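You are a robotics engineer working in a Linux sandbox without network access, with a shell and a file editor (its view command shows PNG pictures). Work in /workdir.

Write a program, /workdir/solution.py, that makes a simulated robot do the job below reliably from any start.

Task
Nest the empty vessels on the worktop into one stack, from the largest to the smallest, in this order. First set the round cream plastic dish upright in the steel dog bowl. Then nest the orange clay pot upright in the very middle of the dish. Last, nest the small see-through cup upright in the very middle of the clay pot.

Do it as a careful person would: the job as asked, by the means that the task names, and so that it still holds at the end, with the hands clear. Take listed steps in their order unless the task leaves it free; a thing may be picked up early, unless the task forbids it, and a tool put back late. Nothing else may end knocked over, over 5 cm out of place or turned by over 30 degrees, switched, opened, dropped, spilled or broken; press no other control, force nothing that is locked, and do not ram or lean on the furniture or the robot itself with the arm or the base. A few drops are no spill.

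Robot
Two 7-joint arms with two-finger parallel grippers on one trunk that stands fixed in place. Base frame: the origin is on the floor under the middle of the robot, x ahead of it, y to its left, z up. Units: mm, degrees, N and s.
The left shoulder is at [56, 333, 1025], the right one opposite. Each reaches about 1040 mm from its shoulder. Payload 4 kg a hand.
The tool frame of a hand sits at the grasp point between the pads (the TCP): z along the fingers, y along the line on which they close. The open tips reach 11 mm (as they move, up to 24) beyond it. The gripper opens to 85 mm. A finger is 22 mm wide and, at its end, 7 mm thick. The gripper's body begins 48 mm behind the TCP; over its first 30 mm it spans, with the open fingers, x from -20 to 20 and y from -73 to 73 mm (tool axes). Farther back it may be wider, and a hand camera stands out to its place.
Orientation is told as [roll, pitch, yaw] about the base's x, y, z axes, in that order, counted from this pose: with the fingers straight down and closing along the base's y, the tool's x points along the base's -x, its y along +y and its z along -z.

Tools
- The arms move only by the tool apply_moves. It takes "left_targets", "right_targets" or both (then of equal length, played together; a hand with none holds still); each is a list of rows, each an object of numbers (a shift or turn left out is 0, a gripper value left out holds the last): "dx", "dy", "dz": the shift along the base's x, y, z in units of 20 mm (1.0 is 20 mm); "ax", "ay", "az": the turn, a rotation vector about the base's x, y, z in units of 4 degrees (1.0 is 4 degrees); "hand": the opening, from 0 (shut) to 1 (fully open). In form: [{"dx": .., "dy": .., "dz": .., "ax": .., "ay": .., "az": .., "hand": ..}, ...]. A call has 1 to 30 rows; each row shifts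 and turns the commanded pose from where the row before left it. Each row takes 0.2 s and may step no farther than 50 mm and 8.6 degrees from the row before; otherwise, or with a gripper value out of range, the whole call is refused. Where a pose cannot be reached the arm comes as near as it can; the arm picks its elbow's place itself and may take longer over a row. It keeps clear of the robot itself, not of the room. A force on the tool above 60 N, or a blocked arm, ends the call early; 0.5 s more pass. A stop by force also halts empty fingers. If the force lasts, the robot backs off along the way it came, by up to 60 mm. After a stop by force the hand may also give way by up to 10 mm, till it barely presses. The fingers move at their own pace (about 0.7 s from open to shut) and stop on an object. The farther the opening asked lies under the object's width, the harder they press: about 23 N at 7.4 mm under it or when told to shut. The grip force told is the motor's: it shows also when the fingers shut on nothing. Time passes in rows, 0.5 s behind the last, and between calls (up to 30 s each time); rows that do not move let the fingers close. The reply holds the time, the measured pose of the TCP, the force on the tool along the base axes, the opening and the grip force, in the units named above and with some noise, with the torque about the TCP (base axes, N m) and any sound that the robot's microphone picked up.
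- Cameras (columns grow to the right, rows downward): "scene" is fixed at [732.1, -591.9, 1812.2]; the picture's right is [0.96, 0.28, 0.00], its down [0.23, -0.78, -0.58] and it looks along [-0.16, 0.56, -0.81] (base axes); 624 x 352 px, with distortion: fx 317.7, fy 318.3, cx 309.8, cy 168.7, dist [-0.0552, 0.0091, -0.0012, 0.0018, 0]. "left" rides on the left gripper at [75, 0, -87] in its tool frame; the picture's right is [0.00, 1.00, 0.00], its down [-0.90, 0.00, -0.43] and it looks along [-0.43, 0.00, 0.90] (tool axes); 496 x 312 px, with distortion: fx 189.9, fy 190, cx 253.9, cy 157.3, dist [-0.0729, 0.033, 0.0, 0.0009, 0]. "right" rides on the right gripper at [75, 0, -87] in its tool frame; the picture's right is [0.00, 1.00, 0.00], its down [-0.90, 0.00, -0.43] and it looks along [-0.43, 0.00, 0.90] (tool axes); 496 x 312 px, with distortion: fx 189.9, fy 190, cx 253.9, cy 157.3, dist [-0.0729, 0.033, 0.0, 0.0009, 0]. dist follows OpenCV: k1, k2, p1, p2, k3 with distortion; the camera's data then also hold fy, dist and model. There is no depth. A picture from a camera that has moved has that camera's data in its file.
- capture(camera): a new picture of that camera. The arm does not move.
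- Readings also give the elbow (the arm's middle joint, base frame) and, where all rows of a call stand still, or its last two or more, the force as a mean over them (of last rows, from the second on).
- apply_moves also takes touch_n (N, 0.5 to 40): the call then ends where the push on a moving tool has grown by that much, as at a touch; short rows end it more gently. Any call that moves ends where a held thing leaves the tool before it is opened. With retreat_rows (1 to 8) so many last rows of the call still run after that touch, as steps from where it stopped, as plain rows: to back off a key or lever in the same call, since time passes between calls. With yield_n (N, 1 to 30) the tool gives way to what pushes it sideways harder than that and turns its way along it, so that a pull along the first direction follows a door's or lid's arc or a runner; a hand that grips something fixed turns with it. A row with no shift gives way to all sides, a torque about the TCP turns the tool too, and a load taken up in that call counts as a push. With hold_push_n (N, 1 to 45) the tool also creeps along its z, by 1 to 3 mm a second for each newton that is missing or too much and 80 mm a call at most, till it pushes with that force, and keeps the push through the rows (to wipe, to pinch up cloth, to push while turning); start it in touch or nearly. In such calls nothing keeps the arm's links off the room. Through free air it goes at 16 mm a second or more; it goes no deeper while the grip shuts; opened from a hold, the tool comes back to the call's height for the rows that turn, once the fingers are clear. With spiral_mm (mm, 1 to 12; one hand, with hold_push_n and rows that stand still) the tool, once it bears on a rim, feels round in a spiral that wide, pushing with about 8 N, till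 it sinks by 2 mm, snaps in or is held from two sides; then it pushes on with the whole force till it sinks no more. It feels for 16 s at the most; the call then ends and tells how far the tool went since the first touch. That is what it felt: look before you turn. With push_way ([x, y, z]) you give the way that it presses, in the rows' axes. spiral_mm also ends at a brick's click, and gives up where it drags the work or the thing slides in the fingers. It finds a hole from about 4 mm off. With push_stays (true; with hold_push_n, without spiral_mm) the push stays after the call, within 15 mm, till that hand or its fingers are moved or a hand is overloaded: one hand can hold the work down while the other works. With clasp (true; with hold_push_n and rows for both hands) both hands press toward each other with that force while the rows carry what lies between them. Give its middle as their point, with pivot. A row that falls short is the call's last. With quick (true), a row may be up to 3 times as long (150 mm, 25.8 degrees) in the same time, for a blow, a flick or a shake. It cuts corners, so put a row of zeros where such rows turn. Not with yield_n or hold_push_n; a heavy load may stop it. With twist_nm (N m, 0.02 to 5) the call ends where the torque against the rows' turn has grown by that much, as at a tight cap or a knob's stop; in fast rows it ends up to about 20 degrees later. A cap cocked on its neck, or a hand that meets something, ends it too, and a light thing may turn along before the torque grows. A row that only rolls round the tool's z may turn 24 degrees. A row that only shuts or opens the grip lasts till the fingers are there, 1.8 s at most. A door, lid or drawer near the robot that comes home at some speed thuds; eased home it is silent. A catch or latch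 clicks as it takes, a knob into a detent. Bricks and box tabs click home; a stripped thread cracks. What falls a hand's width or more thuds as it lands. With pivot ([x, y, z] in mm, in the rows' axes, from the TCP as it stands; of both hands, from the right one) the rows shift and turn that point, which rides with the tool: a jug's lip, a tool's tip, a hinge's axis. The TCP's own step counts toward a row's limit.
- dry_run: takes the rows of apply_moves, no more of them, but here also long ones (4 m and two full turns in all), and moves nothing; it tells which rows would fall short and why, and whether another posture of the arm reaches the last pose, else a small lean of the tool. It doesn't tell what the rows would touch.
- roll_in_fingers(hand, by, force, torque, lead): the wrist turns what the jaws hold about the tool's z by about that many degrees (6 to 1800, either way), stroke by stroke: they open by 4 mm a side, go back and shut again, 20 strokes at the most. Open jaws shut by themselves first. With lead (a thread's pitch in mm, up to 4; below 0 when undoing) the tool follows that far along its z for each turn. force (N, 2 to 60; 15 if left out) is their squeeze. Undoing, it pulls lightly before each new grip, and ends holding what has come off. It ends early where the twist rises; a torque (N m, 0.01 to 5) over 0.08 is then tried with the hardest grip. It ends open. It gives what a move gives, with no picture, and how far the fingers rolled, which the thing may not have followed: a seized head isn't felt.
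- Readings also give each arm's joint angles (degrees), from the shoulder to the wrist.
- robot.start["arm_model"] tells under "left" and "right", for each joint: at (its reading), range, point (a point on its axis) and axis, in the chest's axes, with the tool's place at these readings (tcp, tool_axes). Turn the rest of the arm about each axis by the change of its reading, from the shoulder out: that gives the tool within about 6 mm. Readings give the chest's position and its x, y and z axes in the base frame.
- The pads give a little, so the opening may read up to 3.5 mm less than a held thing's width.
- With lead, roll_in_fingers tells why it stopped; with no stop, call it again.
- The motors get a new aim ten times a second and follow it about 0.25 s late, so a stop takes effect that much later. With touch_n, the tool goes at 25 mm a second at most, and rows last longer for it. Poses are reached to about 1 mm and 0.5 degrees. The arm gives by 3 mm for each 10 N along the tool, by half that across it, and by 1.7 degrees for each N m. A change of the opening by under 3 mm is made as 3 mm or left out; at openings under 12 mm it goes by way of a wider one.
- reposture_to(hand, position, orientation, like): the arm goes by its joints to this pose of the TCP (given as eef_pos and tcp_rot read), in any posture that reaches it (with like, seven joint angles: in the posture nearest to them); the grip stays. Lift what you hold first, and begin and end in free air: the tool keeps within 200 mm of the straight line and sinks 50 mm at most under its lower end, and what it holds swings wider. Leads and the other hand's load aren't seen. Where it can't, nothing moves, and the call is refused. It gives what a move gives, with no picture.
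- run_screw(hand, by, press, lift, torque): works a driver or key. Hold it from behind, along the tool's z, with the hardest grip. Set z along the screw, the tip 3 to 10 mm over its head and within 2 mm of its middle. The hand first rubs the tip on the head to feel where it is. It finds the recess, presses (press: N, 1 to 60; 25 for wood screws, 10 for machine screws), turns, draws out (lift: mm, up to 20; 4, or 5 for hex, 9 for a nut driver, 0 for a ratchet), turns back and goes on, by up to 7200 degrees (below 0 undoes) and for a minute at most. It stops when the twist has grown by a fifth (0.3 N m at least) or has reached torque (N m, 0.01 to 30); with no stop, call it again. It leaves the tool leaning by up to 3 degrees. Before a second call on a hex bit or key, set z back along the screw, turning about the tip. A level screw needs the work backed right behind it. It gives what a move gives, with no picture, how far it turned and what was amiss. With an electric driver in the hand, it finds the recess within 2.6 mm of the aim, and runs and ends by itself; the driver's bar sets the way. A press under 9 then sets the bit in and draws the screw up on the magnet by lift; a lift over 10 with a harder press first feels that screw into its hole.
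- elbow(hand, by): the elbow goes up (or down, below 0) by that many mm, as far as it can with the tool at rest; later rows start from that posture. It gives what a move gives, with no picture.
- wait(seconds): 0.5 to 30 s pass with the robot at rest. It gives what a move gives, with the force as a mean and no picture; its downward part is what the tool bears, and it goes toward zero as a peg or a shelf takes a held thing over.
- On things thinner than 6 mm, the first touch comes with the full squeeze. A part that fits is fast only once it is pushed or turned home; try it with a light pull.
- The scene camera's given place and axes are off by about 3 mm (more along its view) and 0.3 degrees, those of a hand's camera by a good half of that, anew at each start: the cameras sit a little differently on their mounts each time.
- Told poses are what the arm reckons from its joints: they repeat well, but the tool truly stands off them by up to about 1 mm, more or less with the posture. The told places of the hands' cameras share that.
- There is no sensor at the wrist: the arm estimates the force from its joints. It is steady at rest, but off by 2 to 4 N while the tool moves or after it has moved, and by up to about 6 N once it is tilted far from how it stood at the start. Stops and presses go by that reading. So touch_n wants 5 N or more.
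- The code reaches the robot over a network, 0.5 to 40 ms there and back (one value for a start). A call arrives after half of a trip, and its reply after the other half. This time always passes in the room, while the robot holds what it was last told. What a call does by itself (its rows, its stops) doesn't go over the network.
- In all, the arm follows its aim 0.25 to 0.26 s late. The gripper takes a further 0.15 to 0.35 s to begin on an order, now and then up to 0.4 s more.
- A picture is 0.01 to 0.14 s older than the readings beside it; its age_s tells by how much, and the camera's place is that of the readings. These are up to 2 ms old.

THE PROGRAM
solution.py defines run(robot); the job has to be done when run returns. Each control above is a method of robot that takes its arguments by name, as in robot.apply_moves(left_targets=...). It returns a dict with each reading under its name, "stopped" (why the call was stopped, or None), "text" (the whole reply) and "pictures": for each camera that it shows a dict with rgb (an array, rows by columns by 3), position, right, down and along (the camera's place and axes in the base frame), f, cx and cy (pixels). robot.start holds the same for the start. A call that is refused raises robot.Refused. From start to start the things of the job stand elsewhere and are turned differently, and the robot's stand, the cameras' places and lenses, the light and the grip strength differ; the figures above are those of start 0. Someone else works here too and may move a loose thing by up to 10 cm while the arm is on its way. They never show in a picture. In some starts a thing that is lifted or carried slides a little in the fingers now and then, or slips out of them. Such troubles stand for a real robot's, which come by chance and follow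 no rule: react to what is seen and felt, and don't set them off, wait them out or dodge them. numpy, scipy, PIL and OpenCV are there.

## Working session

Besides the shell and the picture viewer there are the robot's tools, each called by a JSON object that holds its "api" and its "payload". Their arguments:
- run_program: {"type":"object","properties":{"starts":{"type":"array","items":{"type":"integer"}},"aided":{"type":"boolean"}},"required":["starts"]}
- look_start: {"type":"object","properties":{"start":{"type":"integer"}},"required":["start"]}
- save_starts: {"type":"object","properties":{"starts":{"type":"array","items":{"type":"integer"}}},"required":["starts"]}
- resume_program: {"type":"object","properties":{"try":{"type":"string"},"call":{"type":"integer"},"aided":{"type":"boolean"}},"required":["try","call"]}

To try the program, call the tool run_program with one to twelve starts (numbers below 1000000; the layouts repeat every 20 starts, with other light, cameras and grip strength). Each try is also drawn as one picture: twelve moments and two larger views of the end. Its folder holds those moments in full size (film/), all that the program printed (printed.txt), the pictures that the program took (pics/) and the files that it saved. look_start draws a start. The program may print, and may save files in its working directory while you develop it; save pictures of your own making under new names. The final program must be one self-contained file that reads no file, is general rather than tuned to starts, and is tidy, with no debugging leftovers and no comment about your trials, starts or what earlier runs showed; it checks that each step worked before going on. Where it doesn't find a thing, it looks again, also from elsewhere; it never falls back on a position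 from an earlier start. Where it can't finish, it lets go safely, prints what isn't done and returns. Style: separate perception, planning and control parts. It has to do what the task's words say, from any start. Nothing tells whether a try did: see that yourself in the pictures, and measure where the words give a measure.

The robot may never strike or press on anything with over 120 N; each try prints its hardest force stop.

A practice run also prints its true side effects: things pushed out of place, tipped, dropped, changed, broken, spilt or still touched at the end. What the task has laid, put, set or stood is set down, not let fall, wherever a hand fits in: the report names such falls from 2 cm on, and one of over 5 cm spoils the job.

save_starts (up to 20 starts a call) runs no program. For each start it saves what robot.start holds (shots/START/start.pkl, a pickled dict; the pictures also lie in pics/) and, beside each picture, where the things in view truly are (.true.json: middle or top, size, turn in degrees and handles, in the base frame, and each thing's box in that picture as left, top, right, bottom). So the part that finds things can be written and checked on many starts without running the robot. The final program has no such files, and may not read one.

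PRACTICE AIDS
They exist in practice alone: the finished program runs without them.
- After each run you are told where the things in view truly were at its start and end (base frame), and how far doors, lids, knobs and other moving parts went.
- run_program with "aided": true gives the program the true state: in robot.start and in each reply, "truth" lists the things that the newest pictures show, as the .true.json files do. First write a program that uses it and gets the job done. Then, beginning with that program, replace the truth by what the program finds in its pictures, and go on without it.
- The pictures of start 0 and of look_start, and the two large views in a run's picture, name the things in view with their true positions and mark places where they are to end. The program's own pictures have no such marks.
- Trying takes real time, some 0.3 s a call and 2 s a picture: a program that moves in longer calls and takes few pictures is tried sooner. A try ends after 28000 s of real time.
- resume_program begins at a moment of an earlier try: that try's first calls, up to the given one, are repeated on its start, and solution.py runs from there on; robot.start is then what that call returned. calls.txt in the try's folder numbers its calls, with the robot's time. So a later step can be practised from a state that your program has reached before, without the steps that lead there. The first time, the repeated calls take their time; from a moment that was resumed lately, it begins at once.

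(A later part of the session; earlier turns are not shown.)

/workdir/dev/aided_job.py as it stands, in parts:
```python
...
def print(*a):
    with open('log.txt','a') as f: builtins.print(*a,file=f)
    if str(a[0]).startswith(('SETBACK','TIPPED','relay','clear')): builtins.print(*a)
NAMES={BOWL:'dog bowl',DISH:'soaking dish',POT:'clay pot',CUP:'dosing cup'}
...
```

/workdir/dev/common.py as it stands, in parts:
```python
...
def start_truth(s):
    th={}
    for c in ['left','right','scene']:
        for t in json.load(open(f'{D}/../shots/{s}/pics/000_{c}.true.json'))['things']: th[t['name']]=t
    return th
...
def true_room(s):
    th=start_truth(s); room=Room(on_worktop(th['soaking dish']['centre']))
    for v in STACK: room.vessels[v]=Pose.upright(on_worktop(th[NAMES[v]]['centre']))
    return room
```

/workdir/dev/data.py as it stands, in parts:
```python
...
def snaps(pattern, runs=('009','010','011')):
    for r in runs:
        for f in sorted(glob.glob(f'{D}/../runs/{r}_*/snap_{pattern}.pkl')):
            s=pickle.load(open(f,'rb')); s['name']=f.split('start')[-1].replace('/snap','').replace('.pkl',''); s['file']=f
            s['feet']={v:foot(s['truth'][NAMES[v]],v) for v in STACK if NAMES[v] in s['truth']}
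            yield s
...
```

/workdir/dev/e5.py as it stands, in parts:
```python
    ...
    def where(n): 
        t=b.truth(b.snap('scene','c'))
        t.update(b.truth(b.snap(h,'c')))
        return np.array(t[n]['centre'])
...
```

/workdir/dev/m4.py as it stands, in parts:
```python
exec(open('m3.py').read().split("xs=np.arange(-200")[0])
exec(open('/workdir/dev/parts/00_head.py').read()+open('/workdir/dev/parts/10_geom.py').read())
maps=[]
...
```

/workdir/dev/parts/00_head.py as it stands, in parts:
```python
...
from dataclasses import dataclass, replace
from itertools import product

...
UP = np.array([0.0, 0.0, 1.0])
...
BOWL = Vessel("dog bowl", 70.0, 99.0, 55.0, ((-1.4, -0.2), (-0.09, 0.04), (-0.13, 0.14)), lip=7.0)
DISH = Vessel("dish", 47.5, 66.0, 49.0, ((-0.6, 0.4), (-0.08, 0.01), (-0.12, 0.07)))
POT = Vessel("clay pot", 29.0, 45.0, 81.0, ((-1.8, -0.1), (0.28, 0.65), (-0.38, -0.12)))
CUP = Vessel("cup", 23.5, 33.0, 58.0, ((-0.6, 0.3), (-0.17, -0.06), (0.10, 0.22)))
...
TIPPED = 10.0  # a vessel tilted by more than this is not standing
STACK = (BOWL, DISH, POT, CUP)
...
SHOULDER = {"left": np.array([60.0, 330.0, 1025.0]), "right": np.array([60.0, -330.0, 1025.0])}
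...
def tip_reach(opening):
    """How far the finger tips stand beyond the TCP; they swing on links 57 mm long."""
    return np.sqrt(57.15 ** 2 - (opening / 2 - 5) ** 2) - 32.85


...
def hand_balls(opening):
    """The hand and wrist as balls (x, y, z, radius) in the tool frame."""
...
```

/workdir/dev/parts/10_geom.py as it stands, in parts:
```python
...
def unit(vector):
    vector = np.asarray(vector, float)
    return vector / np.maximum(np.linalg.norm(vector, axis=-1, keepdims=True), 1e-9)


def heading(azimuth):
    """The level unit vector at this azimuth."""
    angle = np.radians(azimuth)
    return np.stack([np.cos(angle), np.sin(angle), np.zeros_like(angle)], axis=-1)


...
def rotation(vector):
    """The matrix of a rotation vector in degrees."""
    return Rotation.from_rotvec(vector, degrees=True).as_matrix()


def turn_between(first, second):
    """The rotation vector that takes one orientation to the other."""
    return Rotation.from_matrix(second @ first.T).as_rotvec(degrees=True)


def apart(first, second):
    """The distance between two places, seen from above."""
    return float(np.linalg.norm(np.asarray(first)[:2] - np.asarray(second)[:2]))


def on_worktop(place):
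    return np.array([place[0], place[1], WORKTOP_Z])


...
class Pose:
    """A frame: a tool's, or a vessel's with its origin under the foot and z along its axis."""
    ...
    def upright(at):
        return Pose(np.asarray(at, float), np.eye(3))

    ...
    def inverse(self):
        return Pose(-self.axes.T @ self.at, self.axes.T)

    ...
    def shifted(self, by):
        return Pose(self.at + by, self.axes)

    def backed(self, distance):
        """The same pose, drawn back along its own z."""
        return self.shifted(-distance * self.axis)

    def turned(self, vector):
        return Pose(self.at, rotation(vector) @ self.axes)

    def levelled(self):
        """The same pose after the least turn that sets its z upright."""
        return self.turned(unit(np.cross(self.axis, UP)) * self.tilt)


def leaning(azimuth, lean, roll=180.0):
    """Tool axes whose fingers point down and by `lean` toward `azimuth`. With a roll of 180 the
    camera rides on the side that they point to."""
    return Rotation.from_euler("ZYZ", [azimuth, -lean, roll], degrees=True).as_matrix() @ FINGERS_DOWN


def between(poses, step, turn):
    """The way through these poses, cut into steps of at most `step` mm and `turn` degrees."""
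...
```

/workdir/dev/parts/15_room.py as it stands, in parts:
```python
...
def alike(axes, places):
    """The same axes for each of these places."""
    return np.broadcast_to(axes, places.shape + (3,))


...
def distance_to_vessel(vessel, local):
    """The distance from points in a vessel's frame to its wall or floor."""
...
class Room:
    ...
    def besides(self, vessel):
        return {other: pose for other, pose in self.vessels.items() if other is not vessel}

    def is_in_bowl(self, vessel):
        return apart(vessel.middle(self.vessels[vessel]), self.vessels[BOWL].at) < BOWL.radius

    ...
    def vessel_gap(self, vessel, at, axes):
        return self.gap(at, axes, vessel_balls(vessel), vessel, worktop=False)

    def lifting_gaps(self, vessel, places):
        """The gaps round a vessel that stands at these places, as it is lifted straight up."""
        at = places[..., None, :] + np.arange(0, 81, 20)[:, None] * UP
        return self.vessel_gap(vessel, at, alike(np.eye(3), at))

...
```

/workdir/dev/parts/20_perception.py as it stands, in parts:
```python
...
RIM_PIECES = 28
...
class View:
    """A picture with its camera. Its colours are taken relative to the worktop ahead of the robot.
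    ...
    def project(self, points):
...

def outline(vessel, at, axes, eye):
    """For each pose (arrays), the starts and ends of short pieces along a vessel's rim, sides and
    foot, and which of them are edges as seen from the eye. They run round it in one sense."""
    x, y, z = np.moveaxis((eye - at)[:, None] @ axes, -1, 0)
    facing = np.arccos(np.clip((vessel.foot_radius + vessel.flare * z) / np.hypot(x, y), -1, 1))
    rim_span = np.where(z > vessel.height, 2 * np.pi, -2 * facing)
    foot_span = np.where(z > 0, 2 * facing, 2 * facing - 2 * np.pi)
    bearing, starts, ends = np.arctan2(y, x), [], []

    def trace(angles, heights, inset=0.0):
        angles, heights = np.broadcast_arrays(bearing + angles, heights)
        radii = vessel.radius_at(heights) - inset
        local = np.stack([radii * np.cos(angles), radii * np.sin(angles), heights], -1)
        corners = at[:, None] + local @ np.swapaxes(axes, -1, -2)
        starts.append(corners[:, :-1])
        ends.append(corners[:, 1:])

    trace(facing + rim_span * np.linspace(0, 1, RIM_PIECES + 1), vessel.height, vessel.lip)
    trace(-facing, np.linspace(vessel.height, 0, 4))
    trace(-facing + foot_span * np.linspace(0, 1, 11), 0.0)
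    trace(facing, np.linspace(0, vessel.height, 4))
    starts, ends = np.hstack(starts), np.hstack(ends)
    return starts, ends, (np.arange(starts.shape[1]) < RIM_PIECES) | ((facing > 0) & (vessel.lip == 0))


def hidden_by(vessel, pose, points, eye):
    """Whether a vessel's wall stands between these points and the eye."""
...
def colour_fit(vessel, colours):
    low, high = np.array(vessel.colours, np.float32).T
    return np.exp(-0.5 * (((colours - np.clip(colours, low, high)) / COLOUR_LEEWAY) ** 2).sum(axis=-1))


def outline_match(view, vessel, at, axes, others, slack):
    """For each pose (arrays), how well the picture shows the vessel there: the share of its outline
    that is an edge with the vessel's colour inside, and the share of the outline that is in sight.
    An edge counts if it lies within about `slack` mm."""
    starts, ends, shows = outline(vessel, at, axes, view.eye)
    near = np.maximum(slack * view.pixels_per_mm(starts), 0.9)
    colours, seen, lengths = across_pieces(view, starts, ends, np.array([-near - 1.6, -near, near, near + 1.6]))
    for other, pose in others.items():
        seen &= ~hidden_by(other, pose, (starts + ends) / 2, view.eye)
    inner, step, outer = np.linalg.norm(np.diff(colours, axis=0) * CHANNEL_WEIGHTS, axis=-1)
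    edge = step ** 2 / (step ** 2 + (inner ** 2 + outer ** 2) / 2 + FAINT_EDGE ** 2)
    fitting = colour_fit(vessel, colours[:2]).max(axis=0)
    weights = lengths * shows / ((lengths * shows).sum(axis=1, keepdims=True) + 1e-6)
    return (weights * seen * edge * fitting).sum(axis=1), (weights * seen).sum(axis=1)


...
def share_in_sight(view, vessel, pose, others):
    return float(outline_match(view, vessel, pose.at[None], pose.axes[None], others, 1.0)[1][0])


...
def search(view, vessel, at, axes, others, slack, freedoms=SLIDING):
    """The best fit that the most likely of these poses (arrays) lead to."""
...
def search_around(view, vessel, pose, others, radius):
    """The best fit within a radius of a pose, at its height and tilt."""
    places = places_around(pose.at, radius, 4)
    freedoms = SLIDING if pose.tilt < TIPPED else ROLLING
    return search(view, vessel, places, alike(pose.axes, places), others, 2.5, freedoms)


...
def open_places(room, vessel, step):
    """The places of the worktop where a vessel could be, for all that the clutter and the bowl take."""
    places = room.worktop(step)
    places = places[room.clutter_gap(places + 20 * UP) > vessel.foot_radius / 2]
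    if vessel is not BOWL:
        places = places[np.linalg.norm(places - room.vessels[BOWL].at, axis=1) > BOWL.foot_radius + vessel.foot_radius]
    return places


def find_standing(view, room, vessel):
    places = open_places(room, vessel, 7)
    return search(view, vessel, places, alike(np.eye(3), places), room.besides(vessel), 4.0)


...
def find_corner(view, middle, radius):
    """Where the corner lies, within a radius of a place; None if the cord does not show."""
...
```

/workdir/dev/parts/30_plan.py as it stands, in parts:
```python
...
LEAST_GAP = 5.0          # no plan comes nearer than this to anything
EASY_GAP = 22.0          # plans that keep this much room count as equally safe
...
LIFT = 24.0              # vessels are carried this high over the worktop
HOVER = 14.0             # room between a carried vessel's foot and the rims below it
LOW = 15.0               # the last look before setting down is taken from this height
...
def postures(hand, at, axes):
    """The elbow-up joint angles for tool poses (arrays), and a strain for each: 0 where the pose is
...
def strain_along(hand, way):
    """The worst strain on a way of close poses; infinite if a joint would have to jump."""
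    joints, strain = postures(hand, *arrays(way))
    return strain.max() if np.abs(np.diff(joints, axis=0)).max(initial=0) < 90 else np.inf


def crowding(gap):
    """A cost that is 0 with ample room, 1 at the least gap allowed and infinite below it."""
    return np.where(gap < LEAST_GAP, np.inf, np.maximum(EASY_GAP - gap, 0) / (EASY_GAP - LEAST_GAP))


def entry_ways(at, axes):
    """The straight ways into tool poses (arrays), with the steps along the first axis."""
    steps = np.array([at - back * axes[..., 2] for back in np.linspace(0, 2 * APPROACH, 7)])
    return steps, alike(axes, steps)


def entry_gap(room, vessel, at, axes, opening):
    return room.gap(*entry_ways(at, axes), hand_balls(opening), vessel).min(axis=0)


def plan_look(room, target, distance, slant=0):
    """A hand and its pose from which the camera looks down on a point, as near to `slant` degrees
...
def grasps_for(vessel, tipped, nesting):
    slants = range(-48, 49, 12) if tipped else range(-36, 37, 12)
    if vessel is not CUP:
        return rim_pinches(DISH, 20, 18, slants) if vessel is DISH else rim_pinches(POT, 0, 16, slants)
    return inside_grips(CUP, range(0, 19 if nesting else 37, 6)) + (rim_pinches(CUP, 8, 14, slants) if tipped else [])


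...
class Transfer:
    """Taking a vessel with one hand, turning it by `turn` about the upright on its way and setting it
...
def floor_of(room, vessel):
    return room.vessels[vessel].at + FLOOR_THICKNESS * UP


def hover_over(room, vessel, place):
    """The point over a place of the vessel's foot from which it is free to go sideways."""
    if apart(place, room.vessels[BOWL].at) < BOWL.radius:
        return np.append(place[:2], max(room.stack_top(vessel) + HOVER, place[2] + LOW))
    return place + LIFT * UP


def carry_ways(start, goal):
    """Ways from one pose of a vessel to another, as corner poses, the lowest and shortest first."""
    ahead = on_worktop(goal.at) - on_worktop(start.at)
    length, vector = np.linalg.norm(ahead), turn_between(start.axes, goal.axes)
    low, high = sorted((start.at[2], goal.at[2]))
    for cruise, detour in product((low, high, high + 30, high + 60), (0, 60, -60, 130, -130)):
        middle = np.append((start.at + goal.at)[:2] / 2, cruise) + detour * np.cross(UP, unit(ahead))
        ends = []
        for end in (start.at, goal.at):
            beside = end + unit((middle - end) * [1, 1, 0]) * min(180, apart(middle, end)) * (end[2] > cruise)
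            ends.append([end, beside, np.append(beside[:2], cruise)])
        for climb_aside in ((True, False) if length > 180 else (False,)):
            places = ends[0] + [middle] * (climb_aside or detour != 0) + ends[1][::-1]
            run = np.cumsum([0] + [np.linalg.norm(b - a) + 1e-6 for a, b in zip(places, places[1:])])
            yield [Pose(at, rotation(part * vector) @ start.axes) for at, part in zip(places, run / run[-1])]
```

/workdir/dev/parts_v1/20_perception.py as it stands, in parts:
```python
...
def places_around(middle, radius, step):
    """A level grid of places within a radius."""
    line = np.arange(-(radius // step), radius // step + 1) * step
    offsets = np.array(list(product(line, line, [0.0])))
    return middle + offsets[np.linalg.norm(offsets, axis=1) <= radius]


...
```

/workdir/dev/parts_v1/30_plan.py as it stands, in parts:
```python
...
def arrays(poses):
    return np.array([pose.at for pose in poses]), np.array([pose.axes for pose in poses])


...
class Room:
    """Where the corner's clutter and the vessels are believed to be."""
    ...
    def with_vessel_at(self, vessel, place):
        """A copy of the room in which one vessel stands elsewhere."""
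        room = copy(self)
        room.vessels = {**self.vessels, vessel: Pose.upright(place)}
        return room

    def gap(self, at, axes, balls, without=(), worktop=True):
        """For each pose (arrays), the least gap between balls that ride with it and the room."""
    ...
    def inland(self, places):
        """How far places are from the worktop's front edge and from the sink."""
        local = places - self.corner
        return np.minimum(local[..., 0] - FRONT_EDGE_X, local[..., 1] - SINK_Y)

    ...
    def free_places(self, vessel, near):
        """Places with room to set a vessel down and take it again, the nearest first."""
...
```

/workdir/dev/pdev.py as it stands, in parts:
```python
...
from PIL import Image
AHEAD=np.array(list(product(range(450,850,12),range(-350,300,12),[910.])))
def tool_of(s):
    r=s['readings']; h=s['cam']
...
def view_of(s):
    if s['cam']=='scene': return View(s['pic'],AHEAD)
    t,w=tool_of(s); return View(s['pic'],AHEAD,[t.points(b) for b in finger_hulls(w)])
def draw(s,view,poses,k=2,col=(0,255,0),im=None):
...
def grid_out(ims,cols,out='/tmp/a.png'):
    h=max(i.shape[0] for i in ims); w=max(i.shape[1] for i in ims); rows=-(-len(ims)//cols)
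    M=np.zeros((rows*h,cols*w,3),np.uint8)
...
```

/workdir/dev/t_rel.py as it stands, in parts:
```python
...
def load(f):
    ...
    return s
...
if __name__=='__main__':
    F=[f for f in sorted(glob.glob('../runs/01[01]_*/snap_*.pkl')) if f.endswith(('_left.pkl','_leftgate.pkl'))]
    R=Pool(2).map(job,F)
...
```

```bash
cd /workdir/dev && python3 - <<'E'
p='parts/30_plan.py'; s=open(p).read()
s=s[:s.index("def carry_ways")]+'''def carry_ways(vessel, start, goal):
    """Ways of a vessel from one pose to another, the lowest and straightest first. They keep the
    height of either end for as far from it as the bowl would be in the way."""
    ahead, vector = on_worktop(goal.at) - on_worktop(start.at), turn_between(start.axes, goal.axes)
    parts = np.linspace(0, 1, 2 + int(np.linalg.norm(ahead) / 16))[:, None]
    aside = np.sin(np.pi * parts) * np.cross(UP, unit(ahead))
    for height, detour in product((0, 55, 90, 130), (0, 50, -50, 110, -110)):
        places = on_worktop(start.at) + parts * ahead + detour * aside + (LIFT + height) * UP
        for end in (start.at, goal.at):
            beyond = np.linalg.norm((places - end)[:, :2], axis=1) - BOWL.radius - vessel.radius - 10
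            places[:, 2] = np.maximum(places[:, 2], end[2] - np.maximum(beyond, 0))
        way = [Pose(at, axes) for at, axes in zip(places, rotation(parts * vector) @ start.axes)]
        yield between([start] + way + [goal], 20, 7)


def plan_carry(room, transfer, hold, start, goal):
    """The tool's poses that carry a vessel clear of all else, or None. `hold` is the tool in the
    vessel's frame."""
    vessel, hand = transfer.vessel, hand_balls(transfer.grasp.widths[1])
    for way in carry_ways(vessel, start, goal):
        tools = [pose @ hold for pose in way]
        if room.inland(arrays(way)[0]).min() < min(*room.inland(np.array([start.at, goal.at])), 60) - 5:
            continue
        if np.isfinite(strain_along(transfer.hand, tools)):
            gaps = np.minimum(room.vessel_gap(vessel, *arrays(way)), room.gap(*arrays(tools), hand, vessel))
            if gaps.min() >= min(gaps[0], gaps[-1], EASY_GAP) - 2:
                return tools
    return None


def carry_ends(room, transfer):
    """The poses of the vessel after it is lifted and before it is lowered."""
    pose = room.vessels[transfer.vessel]
    start = Pose(hover_over(room, transfer.vessel, pose.at), pose.axes)
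    goal = Pose(hover_over(room, transfer.vessel, transfer.rest), pose.levelled().axes).turned(transfer.turn * UP)
    return start, goal


def can_lift(room, vessel):
    pose = room.vessels[vessel]
    gaps = room.vessel_gap(vessel, *arrays([pose.shifted(height * UP) for height in range(0, 81, 20)]))
    return gaps.min() >= min(gaps[0], LEAST_GAP) - 3


def plan_transfer(room, vessel, rest, below=None):
    """The best way to take a vessel and set it down upright at `rest`, or None."""
    pose = room.vessels[vessel]
    grasps = grasps_for(vessel, pose.tilt > TIPPED, CUP in (vessel, below) and (below or room.is_in_bowl(vessel)))
    at, axes = arrays([pose @ grasp.tool for grasp in grasps])
    costs = np.array([grasp.cost for grasp in grasps])
    costs += 2 * crowding(entry_gap(room, vessel, at, axes, max(grasp.loose for grasp in grasps)))
    turns = np.arange(-180, 180, 15) if apart(pose.at, rest) > 20 or pose.tilt > TIPPED else np.zeros(1)
    spins = (rotation(turns[:, None] * UP) @ pose.levelled().axes @ pose.axes.T)[:, None]
    offsets, spun = (spins @ (at - pose.at)[..., None])[..., 0], spins @ axes
    stops = np.array([rest + offsets, hover_over(room, vessel, rest) + 12 * UP + offsets])
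    options = []
    for hand in SHOULDER:
        take = postures(hand, *entry_ways(at, axes))[1].max(axis=0)
        put = postures(hand, stops, alike(spun, stops))[1].max(axis=0)
        total = costs + take ** 2 + 1.5 * put ** 2 + np.abs(turns)[:, None] / 200
        options += [(total[i, k], hand, k, i) for i, k in zip(*np.nonzero(np.isfinite(total)))]
    for _, hand, k, i in sorted(options)[:400:8]:
        transfer = Transfer(vessel, hand, grasps[k], float(turns[i]), rest, below)
        leaves = below or entry_gap(room, vessel, rest + offsets[i, k], spun[i, k], grasps[k].release) > LEAST_GAP
        if leaves and plan_carry(room, transfer, grasps[k].tool, *carry_ends(room, transfer)):
            return transfer
    return None


def plan_nesting(room, vessel, below):
    return plan_transfer(room, vessel, floor_of(room, below), below)


def plan_setting_aside(room, vessel, wanted=lambda place: True):
    """A transfer to the nearest free place that is `wanted`, or None."""
    if can_lift(room, vessel):
        for place in islice(filter(wanted, room.free_places(vessel)[::2]), 12):
            transfer = plan_transfer(room, vessel, place)
            if transfer:
                return transfer
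    return None


def hooks(vessel):
    """Tool poses, in the vessel's frame, whose shut fingers just touch the inside of its wall at +x."""
    found, balls, radii = [], hand_balls(0)[:20], np.arange(20.0, vessel.radius)
    for azimuth, lean, roll in product(range(120, 241, 20), (15, 25, 35, 45), range(0, 360, 30)):
        tool = Pose(UP * (vessel.height - 17), leaning(azimuth, lean, roll)).backed(tip_reach(0))
        points = tool.points(balls[:, :3]) + radii[:, None, None] * heading(0)
        gaps = (distance_to_vessel(vessel, points) - balls[:, 3]).min(axis=1)
        found.append(tool.shifted(radii[np.argmax(gaps < 0)] * heading(0)))
    return found


@dataclass(frozen=True)
class Drag:
    """Drawing a vessel over the worktop by `shift` with shut fingers in it. They go in and come out
    at `entry`, in the vessel's frame, which is short of its wall by the play."""
    vessel: Vessel
    hand: str
    entry: Pose
    shift: np.ndarray

    PLAY = 9.0


def plan_drag(room, vessel):
    """The best way to draw a standing vessel out to where it can be lifted, or None."""
    pose, lengths, goals = room.vessels[vessel], np.arange(0.0, 171, 10), []
    for azimuth in range(0, 360, 6):
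        places = pose.at + lengths[:, None] * heading(azimuth)
        gaps = room.lifting_gaps(vessel, places)
        passable = np.minimum.accumulate(gaps[:, 0]) >= min(gaps[0, 0], LEAST_GAP) - 2
        passable &= (room.inland(places) > vessel.radius + 20) & (lengths > 20)
        costs = np.where(passable, 3 * crowding(gaps.min(axis=1)) + lengths / 200, np.inf)
        if np.isfinite(costs.min()):
            goals.append((costs.min(), azimuth, lengths[costs.argmin()]))
    offsets, axes = arrays(hooks(vessel))
    drag, least = None, np.inf
    for cost, azimuth, length in sorted(goals)[:12]:
        spin, out = rotation(azimuth * UP), heading(azimuth)
        entries, spun = pose.at + offsets @ spin.T - Drag.PLAY * out, spin @ axes
        pull = [entries + along * out for along in np.linspace(0, length + Drag.PLAY, 6)]
        stops = np.vstack([entry_ways(entries, spun)[0], pull, entry_ways(entries + length * out, spun)[0]])
        tight = crowding(room.gap(stops, alike(spun, stops), hand_balls(0), vessel).min(axis=0))
        for hand in SHOULDER:
            strain = postures(hand, stops, alike(spun, stops))[1].max(axis=0)
            total = cost + 3 * tight + strain ** 2 + 2 * (1 + spun[:, 2, 2])
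            k = total.argmin()
            if total[k] < least:
                drag, least = Drag(vessel, hand, pose.inverse() @ Pose(entries[k], spun[k]), length * out), total[k]
    return drag


def plan_step(room, vessel, below):
    """The next step toward nesting a vessel: the nesting itself, or else what makes way for it."""
    pose = room.vessels[vessel]
    standing = pose.tilt < TIPPED

    def handy(place):
        return (not standing or apart(place, pose.at) > 50) and plan_nesting(
            room.with_vessel_at(vessel, place), vessel, below)

    step = standing and can_lift(room, vessel) and plan_nesting(room, vessel, below)
    step = step or plan_setting_aside(room, vessel, handy)
    step = step or (standing and not room.is_in_bowl(vessel) and plan_drag(room, vessel))
    later = STACK[STACK.index(vessel) + 1:]
    for neighbour in sorted(later, key=lambda other: apart(room.vessels[other].at, pose.at)):
        if not step and apart(room.vessels[neighbour].at, pose.at) < 300:
            step = plan_setting_aside(room, neighbour, lambda place: apart(place, pose.at) > 300)
    return step or None


'''
open(p,'w').write(s)
p='parts/00_head.py'; s=open(p).read()
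s=s.replace("from itertools import product","from itertools import islice, product"); open(p,'w').write(s)
p='pdev.py'; s=open(p).read()
s=s.replace("View(s['pic'],AHEAD)","View(s['pic'])").replace("View(s['pic'],AHEAD,","View(s['pic'],").replace("AHEAD=np.array(list(product(range(450,850,12),range(-350,300,12),[910.])))\n",""); open(p,'w').write(s)
E
cat > tplan.py <<'E'
from common import *
import sys
from multiprocessing import Pool
def job(s):
    room=true_room(s); out=f'{s}: '
    h,tool=plan_look(room,room.vessels[BOWL].at+55*UP,230); out+=f'look {h[0]} {180-tool.tilt:.0f}'
    for v,below in zip(STACK[1:],STACK):
        for _ in range(5):
            t0=time.time(); st=plan_step(room,v,below); dt=time.time()-t0
            if st is None: out+=' | NONE'; break
            if isinstance(st,Drag):
                e=room.vessels[v]@st.entry
                stops=between([e.backed(90),e,e.shifted(st.shift),e.shifted(st.shift).backed(90)],10,5)
                g=room.gap(*arrays(stops),hand_balls(0),v).min()
                room.vessels[v]=room.vessels[v].shifted(st.shift)
                out+=f' | drag {st.hand[0]} {np.round(st.shift[:2])} lean {180-e.tilt:.0f} gap {g:.0f} st {strain_along(st.hand,stops):.1f} ({dt:.1f}s)'
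            else:
                way=plan_carry(room,st,st.grasp.tool,*carry_ends(room,st)); z=np.array([(w@st.grasp.tool.inverse()).at[2] for w in way])-910
                out+=f' | {st.vessel.name[-3:]}{"" if st.below else " aside"} {st.hand[0]} L{180-st.grasp.tool.tilt:.0f} T{st.turn:.0f} hi {(z>50).sum()}/{len(z)} ({dt:.1f}s)'
                room.vessels[st.vessel]=Pose.upright(st.rest)
                if st.below: break
    return out
if __name__=='__main__':
    print('\n'.join(Pool(2).map(job,list(map(int,sys.argv[1:])) or range(20))))
E
python3 tplan.py
cat > t_scene.py <<'E'
from t_rel import *
def job(f):
    s=load(f); view=view_of(s); st=int(s['name'].split('_')[0])%20
    c=on_worktop(start_truth(st)['soaking dish']['centre']); t0=time.time()
    corner=find_corner(view,np.array([750,270,910.]),300); room=Room(corner); out='%-18s'%s['name']
    b=find_standing(view,room,BOWL); room.vessels[BOWL]=b.pose; sh=(b.pose.at-s['feet'][BOWL])*[1,1,0]
    out+=' bowl %.2f %4.1f | corner %4.1f %4.1f'%(b.likeness,np.hypot(*sh[:2]),apart(corner,c),apart(corner-sh,c))
    for v in (POT,CUP,DISH):
        if apart(s['feet'][v],s['feet'][BOWL])<50: continue
        p=find_standing(view,room,v)
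        g=open_places(room,v,7); g=g[np.linalg.norm(g-p.pose.at,axis=1)>35]; p2=search(view,v,g,alike(np.eye(3),g),room.besides(v),4)
        room.vessels[v]=p.pose
        out+=' | %s %.2f/%.2f %4.1f %4.1f'%(v.name[-3:],p.likeness,p2.likeness,apart(p.pose.at,s['feet'][v]),apart(p.pose.at-sh,s['feet'][v]))
    return out+' %.1fs'%(time.time()-t0)
if __name__=='__main__':
    F=[f for f in sorted(glob.glob('../runs/0[01][019]_*/snap_*scene*.pkl')) if any(k in f for k in sys.argv[1:])]
    print('\n'.join(Pool(2).map(job,F)))
E
python3 t_scene.py snap_000
```

```text
0: look r 10 | drag l [ -65. -113.] lean 45 gap 12 st 0.4 (4.3s) | ish r L23 T-15 hi 31/33 (0.4s) | pot r L12 T0 hi 35/37 (0.2s) | cup r L6 T0 hi 24/26 (0.1s)
1: look l 10 | drag r [ -53. -119.] lean 45 gap 14 st 0.0 (3.4s) | ish l L20 T0 hi 30/32 (0.2s) | pot r L0 T0 hi 23/25 (0.2s) | cup r L0 T0 hi 21/23 (0.1s)
2: look r 10 | drag l [ -76. -105.] lean 35 gap 7 st 0.1 (3.1s) | ish l L20 T0 hi 32/34 (0.2s) | pot r L12 T0 hi 28/30 (0.2s) | cup l L18 T0 hi 27/29 (0.3s)
3: look l 10 | drag l [ -65. -113.] lean 45 gap 12 st 0.4 (4.4s) | ish l L20 T0 hi 25/27 (0.2s) | pot l L0 T0 hi 24/26 (0.2s) | cup aside l L24 T0 hi 0/7 (1.6s) | cup l L18 T0 hi 23/25 (0.1s)
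4: look r 10 | drag r [  94. -129.] lean 45 gap 6 st 0.3 (2.0s) | ish aside l L31 T15 hi 17/21 (6.6s) | ish l L20 T0 hi 22/24 (0.2s) | pot r L12 T0 hi 28/30 (0.2s) | cup r L18 T0 hi 28/30 (0.1s)
5: look r 10 | drag r [  49. -152.] lean 45 gap 10 st 0.3 (3.0s) | ish l L41 T0 hi 31/33 (0.6s) | pot r L12 T0 hi 24/26 (0.2s) | cup r L6 T0 hi 19/21 (0.1s)
6: look r 10 | drag r [  49. -152.] lean 45 gap 10 st 0.1 (3.4s) | ish l L20 T0 hi 32/34 (0.3s) | pot r L12 T0 hi 25/27 (0.2s) | cup r L12 T0 hi 19/21 (0.1s)
7: look r 10 | pot aside l L12 T0 hi 0/12 (2.5s) | drag r [ -27. -127.] lean 45 gap 12 st 0.6 (3.1s) | ish r L20 T0 hi 25/27 (0.2s) | pot r L0 T0 hi 16/18 (0.1s) | cup aside r L18 T0 hi 0/8 (0.5s) | cup r L12 T0 hi 17/19 (0.1s)
8: look r 10 | cup aside r L18 T0 hi 0/10 (2.3s) | drag r [  33. -157.] lean 45 gap 12 st 0.0 (3.1s) | ish l L20 T0 hi 29/31 (0.2s) | pot r L12 T0 hi 21/23 (0.2s) | cup r L12 T0 hi 22/24 (0.1s)
9: look l 10 | drag r [ -53. -119.] lean 45 gap 14 st 0.0 (3.0s) | ish l L20 T0 hi 26/28 (0.2s) | pot r L0 T0 hi 18/20 (0.2s) | cup r L12 T-15 hi 21/23 (0.3s)
10: look r 10 | drag r [  33. -157.] lean 45 gap 12 st 0.0 (3.2s) | ish r L20 T0 hi 26/28 (0.3s) | pot r L0 T0 hi 16/18 (0.2s) | cup r L12 T0 hi 27/29 (0.1s)
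11: look l 10 | drag l [ -25. -117.] lean 35 gap 6 st 0.0 (3.0s) | ish l L20 T0 hi 30/32 (0.3s) | pot l L12 T0 hi 16/18 (0.2s) | cup l L18 T0 hi 25/27 (0.1s)
12: look r 10 | drag r [  94. -129.] lean 45 gap 6 st 0.0 (1.8s) | ish aside l L31 T0 hi 15/19 (6.6s) | ish l L20 T-15 hi 28/30 (0.1s) | pot r L0 T0 hi 24/26 (0.2s) | cup r L18 T15 hi 31/33 (0.2s)
13: look r 10 | drag r [  49. -152.] lean 45 gap 10 st 0.3 (3.4s) | ish l L23 T-30 hi 33/35 (0.2s) | pot r L0 T0 hi 34/36 (0.1s) | cup r L18 T0 hi 27/29 (0.2s)
14: look l 10 | drag r [ -15. -139.] lean 45 gap 14 st 0.0 (2.8s) | ish l L20 T0 hi 29/31 (0.2s) | pot l L0 T0 hi 16/18 (0.1s) | cup l L6 T0 hi 23/25 (0.1s)
15: look r 10 | drag l [ -60. -104.] lean 35 gap 8 st 0.0 (2.4s) | ish aside r L23 T15 hi 19/23 (7.5s) | ish l L20 T0 hi 17/19 (0.1s) | pot r L0 T0 hi 23/25 (0.2s) | cup r L18 T0 hi 23/25 (0.3s)
16: look r 10 | drag r [  49. -152.] lean 45 gap 10 st 0.0 (2.0s) | ish r L23 T0 hi 26/28 (0.2s) | pot r L0 T0 hi 22/24 (0.2s) | cup r L18 T0 hi 26/28 (0.1s)
17: look r 10 | drag r [ -53. -119.] lean 45 gap 14 st 0.0 (2.9s) | ish r L20 T0 hi 24/26 (0.2s) | pot r L12 T0 hi 33/35 (0.2s) | cup r L6 T0 hi 25/27 (0.1s)
18: look l 10 | drag r [  33. -157.] lean 45 gap 12 st 0.0 (2.7s) | ish l L20 T0 hi 35/37 (0.2s) | pot r L0 T0 hi 21/23 (0.1s) | cup r L6 T0 hi 29/31 (0.1s)
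19: look r 10 | drag l [ -76. -105.] lean 45 gap 9 st 0.0 (2.7s) | ish r L20 T0 hi 32/34 (0.2s) | pot r L0 T0 hi 32/34 (0.1s) | cup r L18 T0 hi 27/29 (0.1s)
0_000_scene_parked bowl 0.61  1.6 | corner  4.1  3.4 | pot 0.63/0.59  8.5  7.3 | cup 0.52/0.19  4.4  3.1 | ish 0.52/0.35  3.9  2.6 3.1s
1_000_scene_parked bowl 0.40  8.4 | corner  4.2  9.2 | pot 0.59/0.58  0.9  8.8 | cup 0.52/0.18  1.2  7.4 | ish 0.56/0.31  3.9  7.7 2.9s
2_000_scene_parked bowl 0.42 565.8 | corner 11.2 554.6 | pot 0.68/0.64  9.0 557.7 | cup 0.56/0.17  7.2 558.7 | ish 0.40/0.30 603.7 1168.6 2.9s
3_000_scene_parked bowl 0.39 450.6 | corner  3.2 449.5 | pot 0.66/0.31  1.2 449.7 | cup 0.56/0.30  1.5 449.2 | ish 0.31/0.31 496.4 945.1 3.3s
4_000_scene_parked bowl 0.63  4.8 | corner  3.0  3.8 | pot 0.68/0.62  1.0  5.7 | cup 0.54/0.45  2.0  2.8 | ish 0.62/0.31  2.8  2.2 2.9s
5_000_scene_parked bowl 0.43 535.7 | corner 12.2 524.6 | pot 0.71/0.58 12.1 526.0 | cup 0.58/0.25  9.4 529.3 | ish 0.37/0.31 237.8 320.4 3.0s
6_000_scene_parked bowl 0.56  4.9 | corner  4.0  5.9 | pot 0.62/0.23  4.8  4.2 | cup 0.52/0.18  4.9  0.4 | ish 0.59/0.33  4.7  3.7 2.8s
7_000_scene_parked bowl 0.68  5.6 | corner  2.8  2.9 | pot 0.66/0.22  0.6  5.4 | cup 0.55/0.20  2.8  3.0 | ish 0.64/0.36  4.0  3.0 2.9s
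8_000_scene_parked bowl 0.70  3.8 | corner  3.6  1.1 | pot 0.65/0.27  4.0  0.6 | cup 0.52/0.27  4.0  1.7 | ish 0.57/0.37  4.4  1.8 3.0s
29_000_scene_parked bowl 0.43  8.4 | corner 10.0  2.3 | pot 0.68/0.29  9.8  1.7 | cup 0.54/0.28  6.4  3.7 | ish 0.61/0.36  8.3  3.6 2.7s
30_000_scene_parked bowl 0.75  5.1 | corner  7.1  2.8 | pot 0.64/0.30  6.0  2.6 | cup 0.54/0.23  6.8  1.7 | ish 0.68/0.34  6.7  1.6 2.9s
31_000_scene_parked bowl 0.43 503.7 | corner 13.2 494.0 | pot 0.67/0.25 13.3 495.1 | cup 0.60/0.22 11.9 496.0 | ish 0.38/0.33 264.9 246.9 2.9s
32_000_scene_parked bowl 0.70  6.5 | corner  6.4  5.3 | pot 0.66/0.23  5.0  2.3 | cup 0.57/0.23  6.3  5.9 | ish 0.59/0.32  7.7  7.9 2.8s
33_000_scene_parked bowl 0.66  2.1 | corner  1.4  0.8 | pot 0.63/0.56  2.8  4.1 | cup 0.55/0.30  1.7  1.7 | ish 0.56/0.39  1.4  3.0 2.8s
34_000_scene_parked bowl 0.40 538.6 | corner 20.2 518.4 | pot 0.62/0.28 21.1 518.8 | cup 0.57/0.22 17.7 521.3 | ish 0.33/0.30 517.1 1055.6 2.9s
35_000_scene_parked bowl 0.43  3.9 | corner  8.2  5.9 | pot 0.68/0.25  7.9  5.2 | cup 0.58/0.26  8.0  5.1 | ish 0.56/0.36  8.5  5.4 3.0s
36_000_scene_parked bowl 0.65  3.1 | corner  6.4  3.3 | pot 0.62/0.59  2.2  1.1 | cup 0.55/0.17  7.3  4.2 | ish 0.57/0.35  7.9  4.8 2.7s
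37_000_scene_parked bowl 0.48  8.6 | corner 16.8  8.4 | pot 0.74/0.26 14.7  7.2 | cup 0.59/0.26 12.9  5.3 | ish 0.58/0.38 15.4  7.6 3.0s
38_000_scene_parked bowl 0.62  3.5 | corner  9.1  6.2 | pot 0.68/0.28  9.5  6.2 | cup 0.56/0.28  8.4  4.9 | ish 0.64/0.36  8.9  5.4 2.6s
39_000_scene_parked bowl 0.44  4.3 | corner 13.2  9.7 | pot 0.62/0.58 12.5  8.7 | cup 0.56/0.36 10.6  6.9 | ish 0.56/0.30 11.7  8.2 2.6s
```

```bash
cd /workdir/dev && sed -i 's/min(gaps\[0\], gaps\[-1\], EASY_GAP) - 2/min(gaps[0], gaps[-1], HOVER) - 3/; s/^HOVER = 14.0 /HOVER = 16.0 /' parts/30_plan.py && python3 tplan.py 0 2 3 4 11 12 15 && cat > t_bowl0.py <<'E'
from t_rel import *
ims=[]
for s in snaps('000*'):
    if s['name'].split('_')[0] not in '1 2 3 5 29 31 34 35 39 4 30 8'.split(): continue
    view=view_of(s); c=s['feet'][BOWL]; uv=view.project(c+40*UP).round().astype(int)
    k=3; im=cv2.resize(s['pic']['rgb'],None,fx=k,fy=k,interpolation=cv2.INTER_CUBIC)
    im=np.pad(im,((400,400),(400,400),(0,0)))
    ims.append(im[400+k*uv[1]-170:400+k*uv[1]+170,400+k*uv[0]-200:400+k*uv[0]+200].copy()); cv2.putText(ims[-1],s['name'][:2],(3,14),0,0.5,(255,0,255),1)
grid_out(ims,4)
E
python3 t_bowl0.py
```

```text
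0: look r 10 | drag l [ -65. -113.] lean 45 gap 12 st 0.4 (3.0s) | ish r L20 T0 hi 14/33 (0.2s) | pot r L12 T0 hi 13/37 (0.1s) | cup r L6 T0 hi 17/27 (0.0s)
2: look r 10 | drag l [ -76. -105.] lean 35 gap 7 st 0.1 (3.0s) | ish l L20 T0 hi 32/34 (0.2s) | pot r L12 T0 hi 14/31 (0.1s) | cup r L18 T0 hi 17/30 (0.0s)
3: look l 10 | drag l [ -65. -113.] lean 45 gap 12 st 0.4 (3.1s) | ish l L20 T0 hi 15/28 (0.2s) | pot l L0 T0 hi 14/26 (0.1s) | cup l L18 T0 hi 17/26 (0.0s)
4: look r 10 | drag r [  94. -129.] lean 45 gap 6 st 0.3 (2.0s) | ish l L20 T-15 hi 34/36 (0.2s) | pot r L12 T0 hi 14/31 (0.2s) | cup r L18 T0 hi 17/30 (0.0s)
11: look l 10 | drag l [ -25. -117.] lean 35 gap 6 st 0.0 (3.0s) | ish l L20 T0 hi 30/32 (0.2s) | pot l L12 T0 hi 14/19 (0.1s) | cup l L18 T0 hi 17/27 (0.0s)
12: look r 10 | drag r [  94. -129.] lean 45 gap 6 st 0.0 (1.9s) | ish l L20 T-15 hi 37/39 (0.2s) | pot r L0 T0 hi 13/26 (0.1s) | cup r L12 T45 hi 17/34 (0.0s)
15: look r 10 | drag l [ -60. -104.] lean 35 gap 8 st 0.0 (2.3s) | ish r L20 T0 hi 26/28 (0.2s) | pot r L0 T0 hi 14/26 (0.1s) | cup r L12 T0 hi 18/26 (0.0s)
```

View /tmp/a.png

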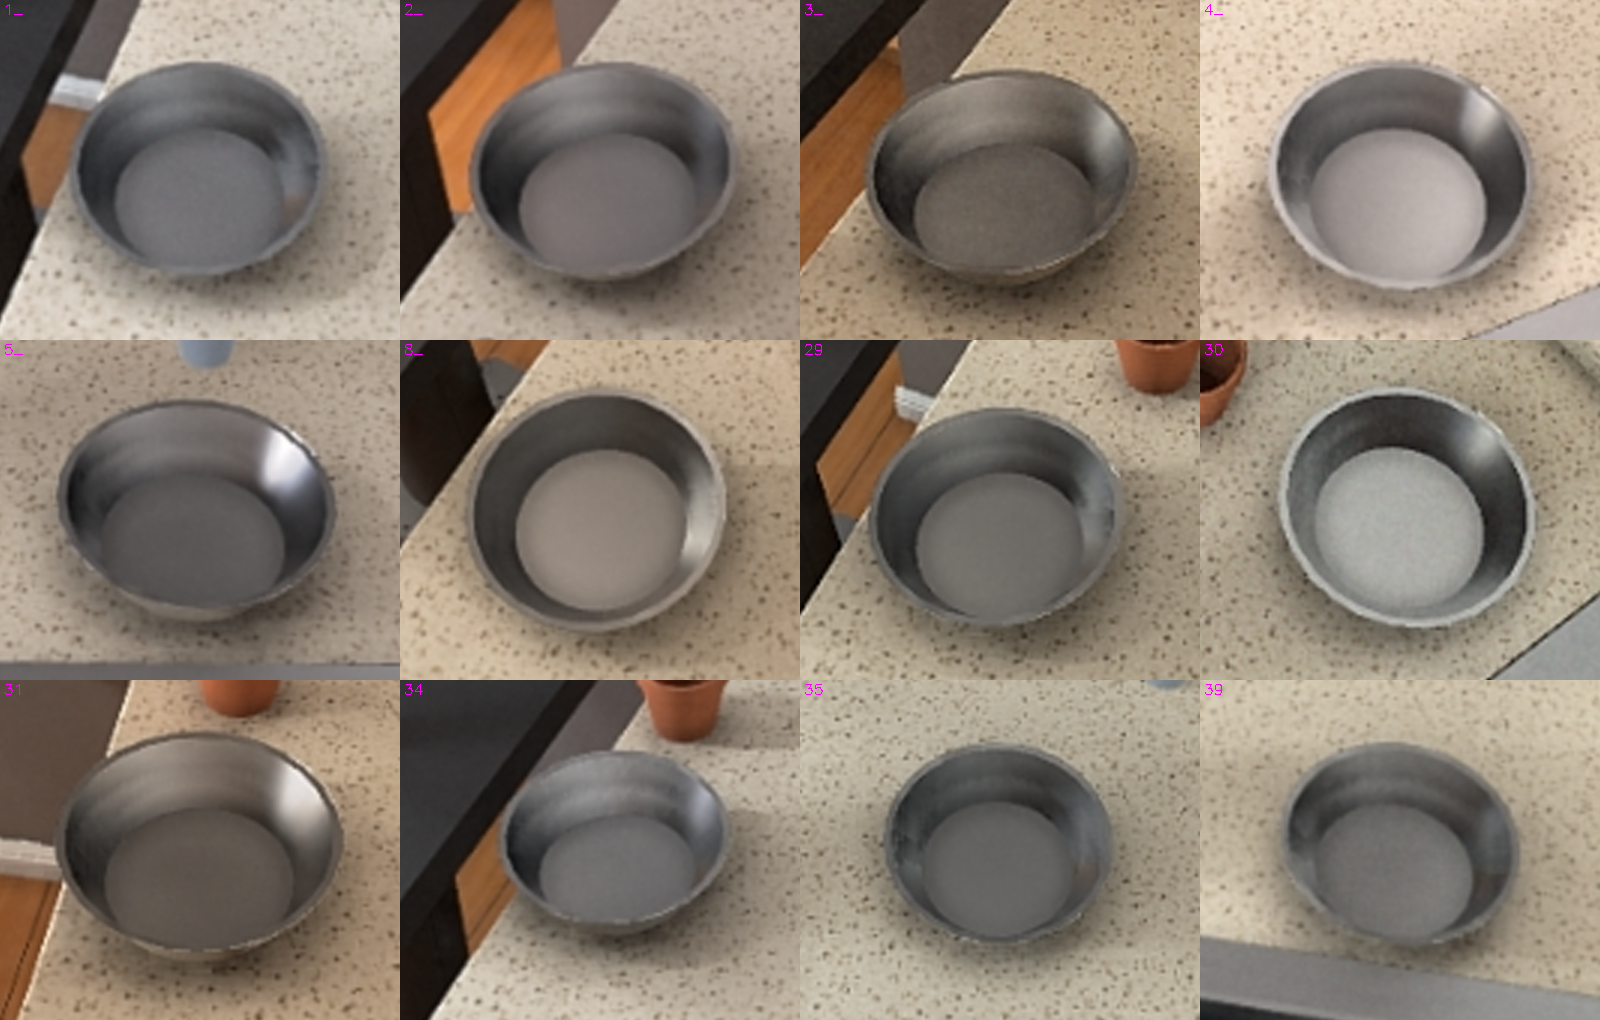

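```bash
cd /workdir/dev && python3 - <<'E'
p='parts/20_perception.py'; s=open(p).read()
s=s.replace('''def outline(vessel, at, axes, eye):
    """For each pose (arrays), the starts and ends of short pieces along a vessel's rim, sides and
    foot, and which of them are edges as seen from the eye. They run round it in one sense."""''','''def outline(vessel, at, axes, eye):
    """For each pose (arrays), the starts and ends of short pieces along a vessel's rim, sides and
    foot, and which of them are edges as seen from the eye. They run round it in one sense. The
    pieces along the inner edge of its rim follow last."""''')
s=s.replace('''    trace(facing + rim_span * np.linspace(0, 1, RIM_PIECES + 1), vessel.height, vessel.lip)
''','''    rim = facing + rim_span * np.linspace(0, 1, RIM_PIECES + 1)
    trace(rim, vessel.height)
''').replace('''    trace(facing, np.linspace(0, vessel.height, 4))
    starts, ends = np.hstack(starts), np.hstack(ends)
    return starts, ends, (np.arange(starts.shape[1]) < RIM_PIECES) | ((facing > 0) & (vessel.lip == 0))
''','''    trace(facing, np.linspace(0, vessel.height, 4))
    shows = (np.arange(sum(part.shape[1] for part in starts)) < RIM_PIECES) | (facing > 0)
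    if vessel.lip:
        trace(rim, vessel.height, vessel.lip)
    return np.hstack(starts), np.hstack(ends), shows
''')
s=s.replace('''    fitting = colour_fit(vessel, colours[:2]).max(axis=0)
    weights = lengths * shows / ((lengths * shows).sum(axis=1, keepdims=True) + 1e-6)
    return (weights * seen * edge * fitting).sum(axis=1), (weights * seen).sum(axis=1)
''','''    found, inner_rim = np.split(seen * edge * colour_fit(vessel, colours[:2]).max(axis=0), [shows.shape[1]], axis=1)
    if vessel.lip:
        found[:, :RIM_PIECES] += (1 - found[:, :RIM_PIECES]) * inner_rim
    weights = lengths[:, :shows.shape[1]] * shows
    weights /= weights.sum(axis=1, keepdims=True) + 1e-6
    return (weights * found).sum(axis=1), (weights * seen[:, :shows.shape[1]]).sum(axis=1)
''')
s=s.replace("> vessel.foot_radius / 2]","> 0.85 * vessel.radius]")
open(p,'w').write(s)
E
cat > t_lip.py <<'E'
from t_rel import *
import itertools
def job(a):
    f,v0=a; s=load(f); view=view_of(s); out=[]
    k=STACK.index(v0)
    if v0 not in s['feet']: return []
    t=s['truth'][NAMES[v0]]; z=min((910,914,918,922),key=lambda z:abs(s['feet'][v0][2]-z))
    if t['tilt']>0 or abs(s['feet'][v0][2]-z)>1: return []
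    oth={u:Pose.upright(ft) for u,ft in s['feet'].items() if u is not v0}; p=Pose.upright(np.append(s['feet'][v0][:2],z))
    if share_in_sight(view,v0,p,oth)<0.5: return []
    for lip in LIPS:
        v=replace(v0,lip=lip)
        q=search_around(view,v,p.shifted([2,1,0]),oth,20)
        g=places_around(p.at,130,6); g=g[np.linalg.norm(g-p.at,axis=1)>45]; q2=search(view,v,g,alike(np.eye(3),g),oth,3)
        out.append((lip,s['cam']=='scene',z>910,q.likeness,q2.likeness if apart(q2.pose.at,p.at)>25 else 0,apart(q.pose.at,p.at)))
    return out
v0={'bowl':BOWL,'dish':DISH,'pot':POT,'cup':CUP}[sys.argv[1]]; LIPS=[float(x) for x in sys.argv[2].split(',')]
F=[f for f in sorted(glob.glob('../runs/01[01]_*/snap_*.pkl')) if any(k in f for k in sys.argv[3:])]
R=np.array(sum(Pool(2).map(job,[(f,v0) for f in F]),[]))
for sc,ne,lip in product((1,0),(0,1),LIPS):
    a=R[(R[:,0]==lip)&(R[:,1]==sc)&(R[:,2]==ne)]
    if len(a): print(v0.name,'scene' if sc else 'hand ','nested' if ne else 'free  ','lip',lip,'n',len(a),'true min/10/50 %.2f %.2f %.2f'%(a[:,3].min(),*np.percentile(a[:,3],(10,50))),'false 50/max %.2f %.2f'%(np.median(a[:,4]),a[:,4].max()),'margin %.2f'%(a[:,3]-a[:,4]).min(),'err %.1f %.1f %.1f'%(*np.percentile(a[:,5],(50,90)),a[:,5].max()))
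E
python3 t_lip.py bowl 0,5,7 snap_000 scene_end _left.pkl hover_ish; python3 t_lip.py dish 0,3,5 snap_000 _left.pkl near_ish in_ish hover_pot; python3 t_lip.py pot 0,4,6 snap_000 _left.pkl near_pot in_pot hover_cup
```

```text
dog bowl scene free   lip 0.0 n 37 true min/10/50 0.38 0.42 0.49 false 50/max 0.22 0.39 margin 0.07 err 5.9 11.5 14.6
dog bowl scene free   lip 5.0 n 37 true min/10/50 0.62 0.65 0.74 false 50/max 0.35 0.50 margin 0.25 err 4.8 9.7 15.2
dog bowl scene free   lip 7.0 n 37 true min/10/50 0.62 0.65 0.79 false 50/max 0.34 0.47 margin 0.27 err 4.8 8.2 13.2
dog bowl hand  free   lip 0.0 n 71 true min/10/50 0.31 0.34 0.43 false 50/max 0.25 0.47 margin -0.06 err 3.2 8.1 12.0
dog bowl hand  free   lip 5.0 n 71 true min/10/50 0.48 0.55 0.66 false 50/max 0.39 0.56 margin 0.00 err 2.7 5.6 8.3
dog bowl hand  free   lip 7.0 n 71 true min/10/50 0.56 0.63 0.80 false 50/max 0.37 0.58 margin 0.10 err 2.3 4.4 9.3
dish scene free   lip 0.0 n 19 true min/10/50 0.55 0.58 0.62 false 50/max 0.38 0.44 margin 0.17 err 7.8 12.9 20.4
dish scene free   lip 3.0 n 19 true min/10/50 0.71 0.73 0.76 false 50/max 0.51 0.59 margin 0.18 err 7.6 13.6 20.1
dish scene free   lip 5.0 n 19 true min/10/50 0.68 0.70 0.74 false 50/max 0.51 0.60 margin 0.16 err 7.5 13.2 19.8
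dish hand  free   lip 0.0 n 77 true min/10/50 0.29 0.35 0.46 false 50/max 0.22 0.42 margin -0.04 err 2.8 5.6 11.6
dish hand  free   lip 3.0 n 77 true min/10/50 0.43 0.57 0.64 false 50/max 0.30 0.57 margin -0.04 err 2.3 5.0 12.0
dish hand  free   lip 5.0 n 77 true min/10/50 0.41 0.49 0.58 false 50/max 0.31 0.57 margin -0.07 err 2.5 5.4 12.3
dish hand  nested lip 0.0 n 65 true min/10/50 0.55 0.60 0.71 false 50/max 0.21 0.29 margin 0.32 err 2.2 4.0 6.4
dish hand  nested lip 3.0 n 65 true min/10/50 0.60 0.68 0.77 false 50/max 0.34 0.45 margin 0.22 err 2.4 4.6 6.7
dish hand  nested lip 5.0 n 65 true min/10/50 0.60 0.67 0.76 false 50/max 0.35 0.50 margin 0.16 err 2.2 4.5 8.8
clay pot scene free   lip 0.0 n 19 true min/10/50 0.57 0.61 0.64 false 50/max 0.23 0.28 margin 0.31 err 4.7 14.3 23.4
clay pot scene free   lip 4.0 n 19 true min/10/50 0.83 0.86 0.88 false 50/max 0.32 0.45 margin 0.45 err 7.3 13.9 19.2
clay pot scene free   lip 6.0 n 19 true min/10/50 0.84 0.86 0.89 false 50/max 0.33 0.41 margin 0.44 err 6.7 13.3 16.6
clay pot hand  free   lip 0.0 n 51 true min/10/50 0.35 0.47 0.55 false 50/max 0.19 0.51 margin 0.13 err 2.7 6.8 16.6
clay pot hand  free   lip 4.0 n 51 true min/10/50 0.56 0.60 0.76 false 50/max 0.26 0.52 margin 0.09 err 2.7 7.6 14.4
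clay pot hand  free   lip 6.0 n 51 true min/10/50 0.50 0.61 0.75 false 50/max 0.25 0.47 margin 0.22 err 3.3 9.6 15.1
clay pot hand  nested lip 0.0 n 44 true min/10/50 0.60 0.63 0.68 false 50/max 0.15 0.39 margin 0.23 err 2.8 4.4 5.6
clay pot hand  nested lip 4.0 n 44 true min/10/50 0.70 0.77 0.86 false 50/max 0.23 0.44 margin 0.32 err 2.2 3.4 4.7
clay pot hand  nested lip 6.0 n 44 true min/10/50 0.75 0.77 0.84 false 50/max 0.22 0.45 margin 0.34 err 2.9 4.9 5.6
```

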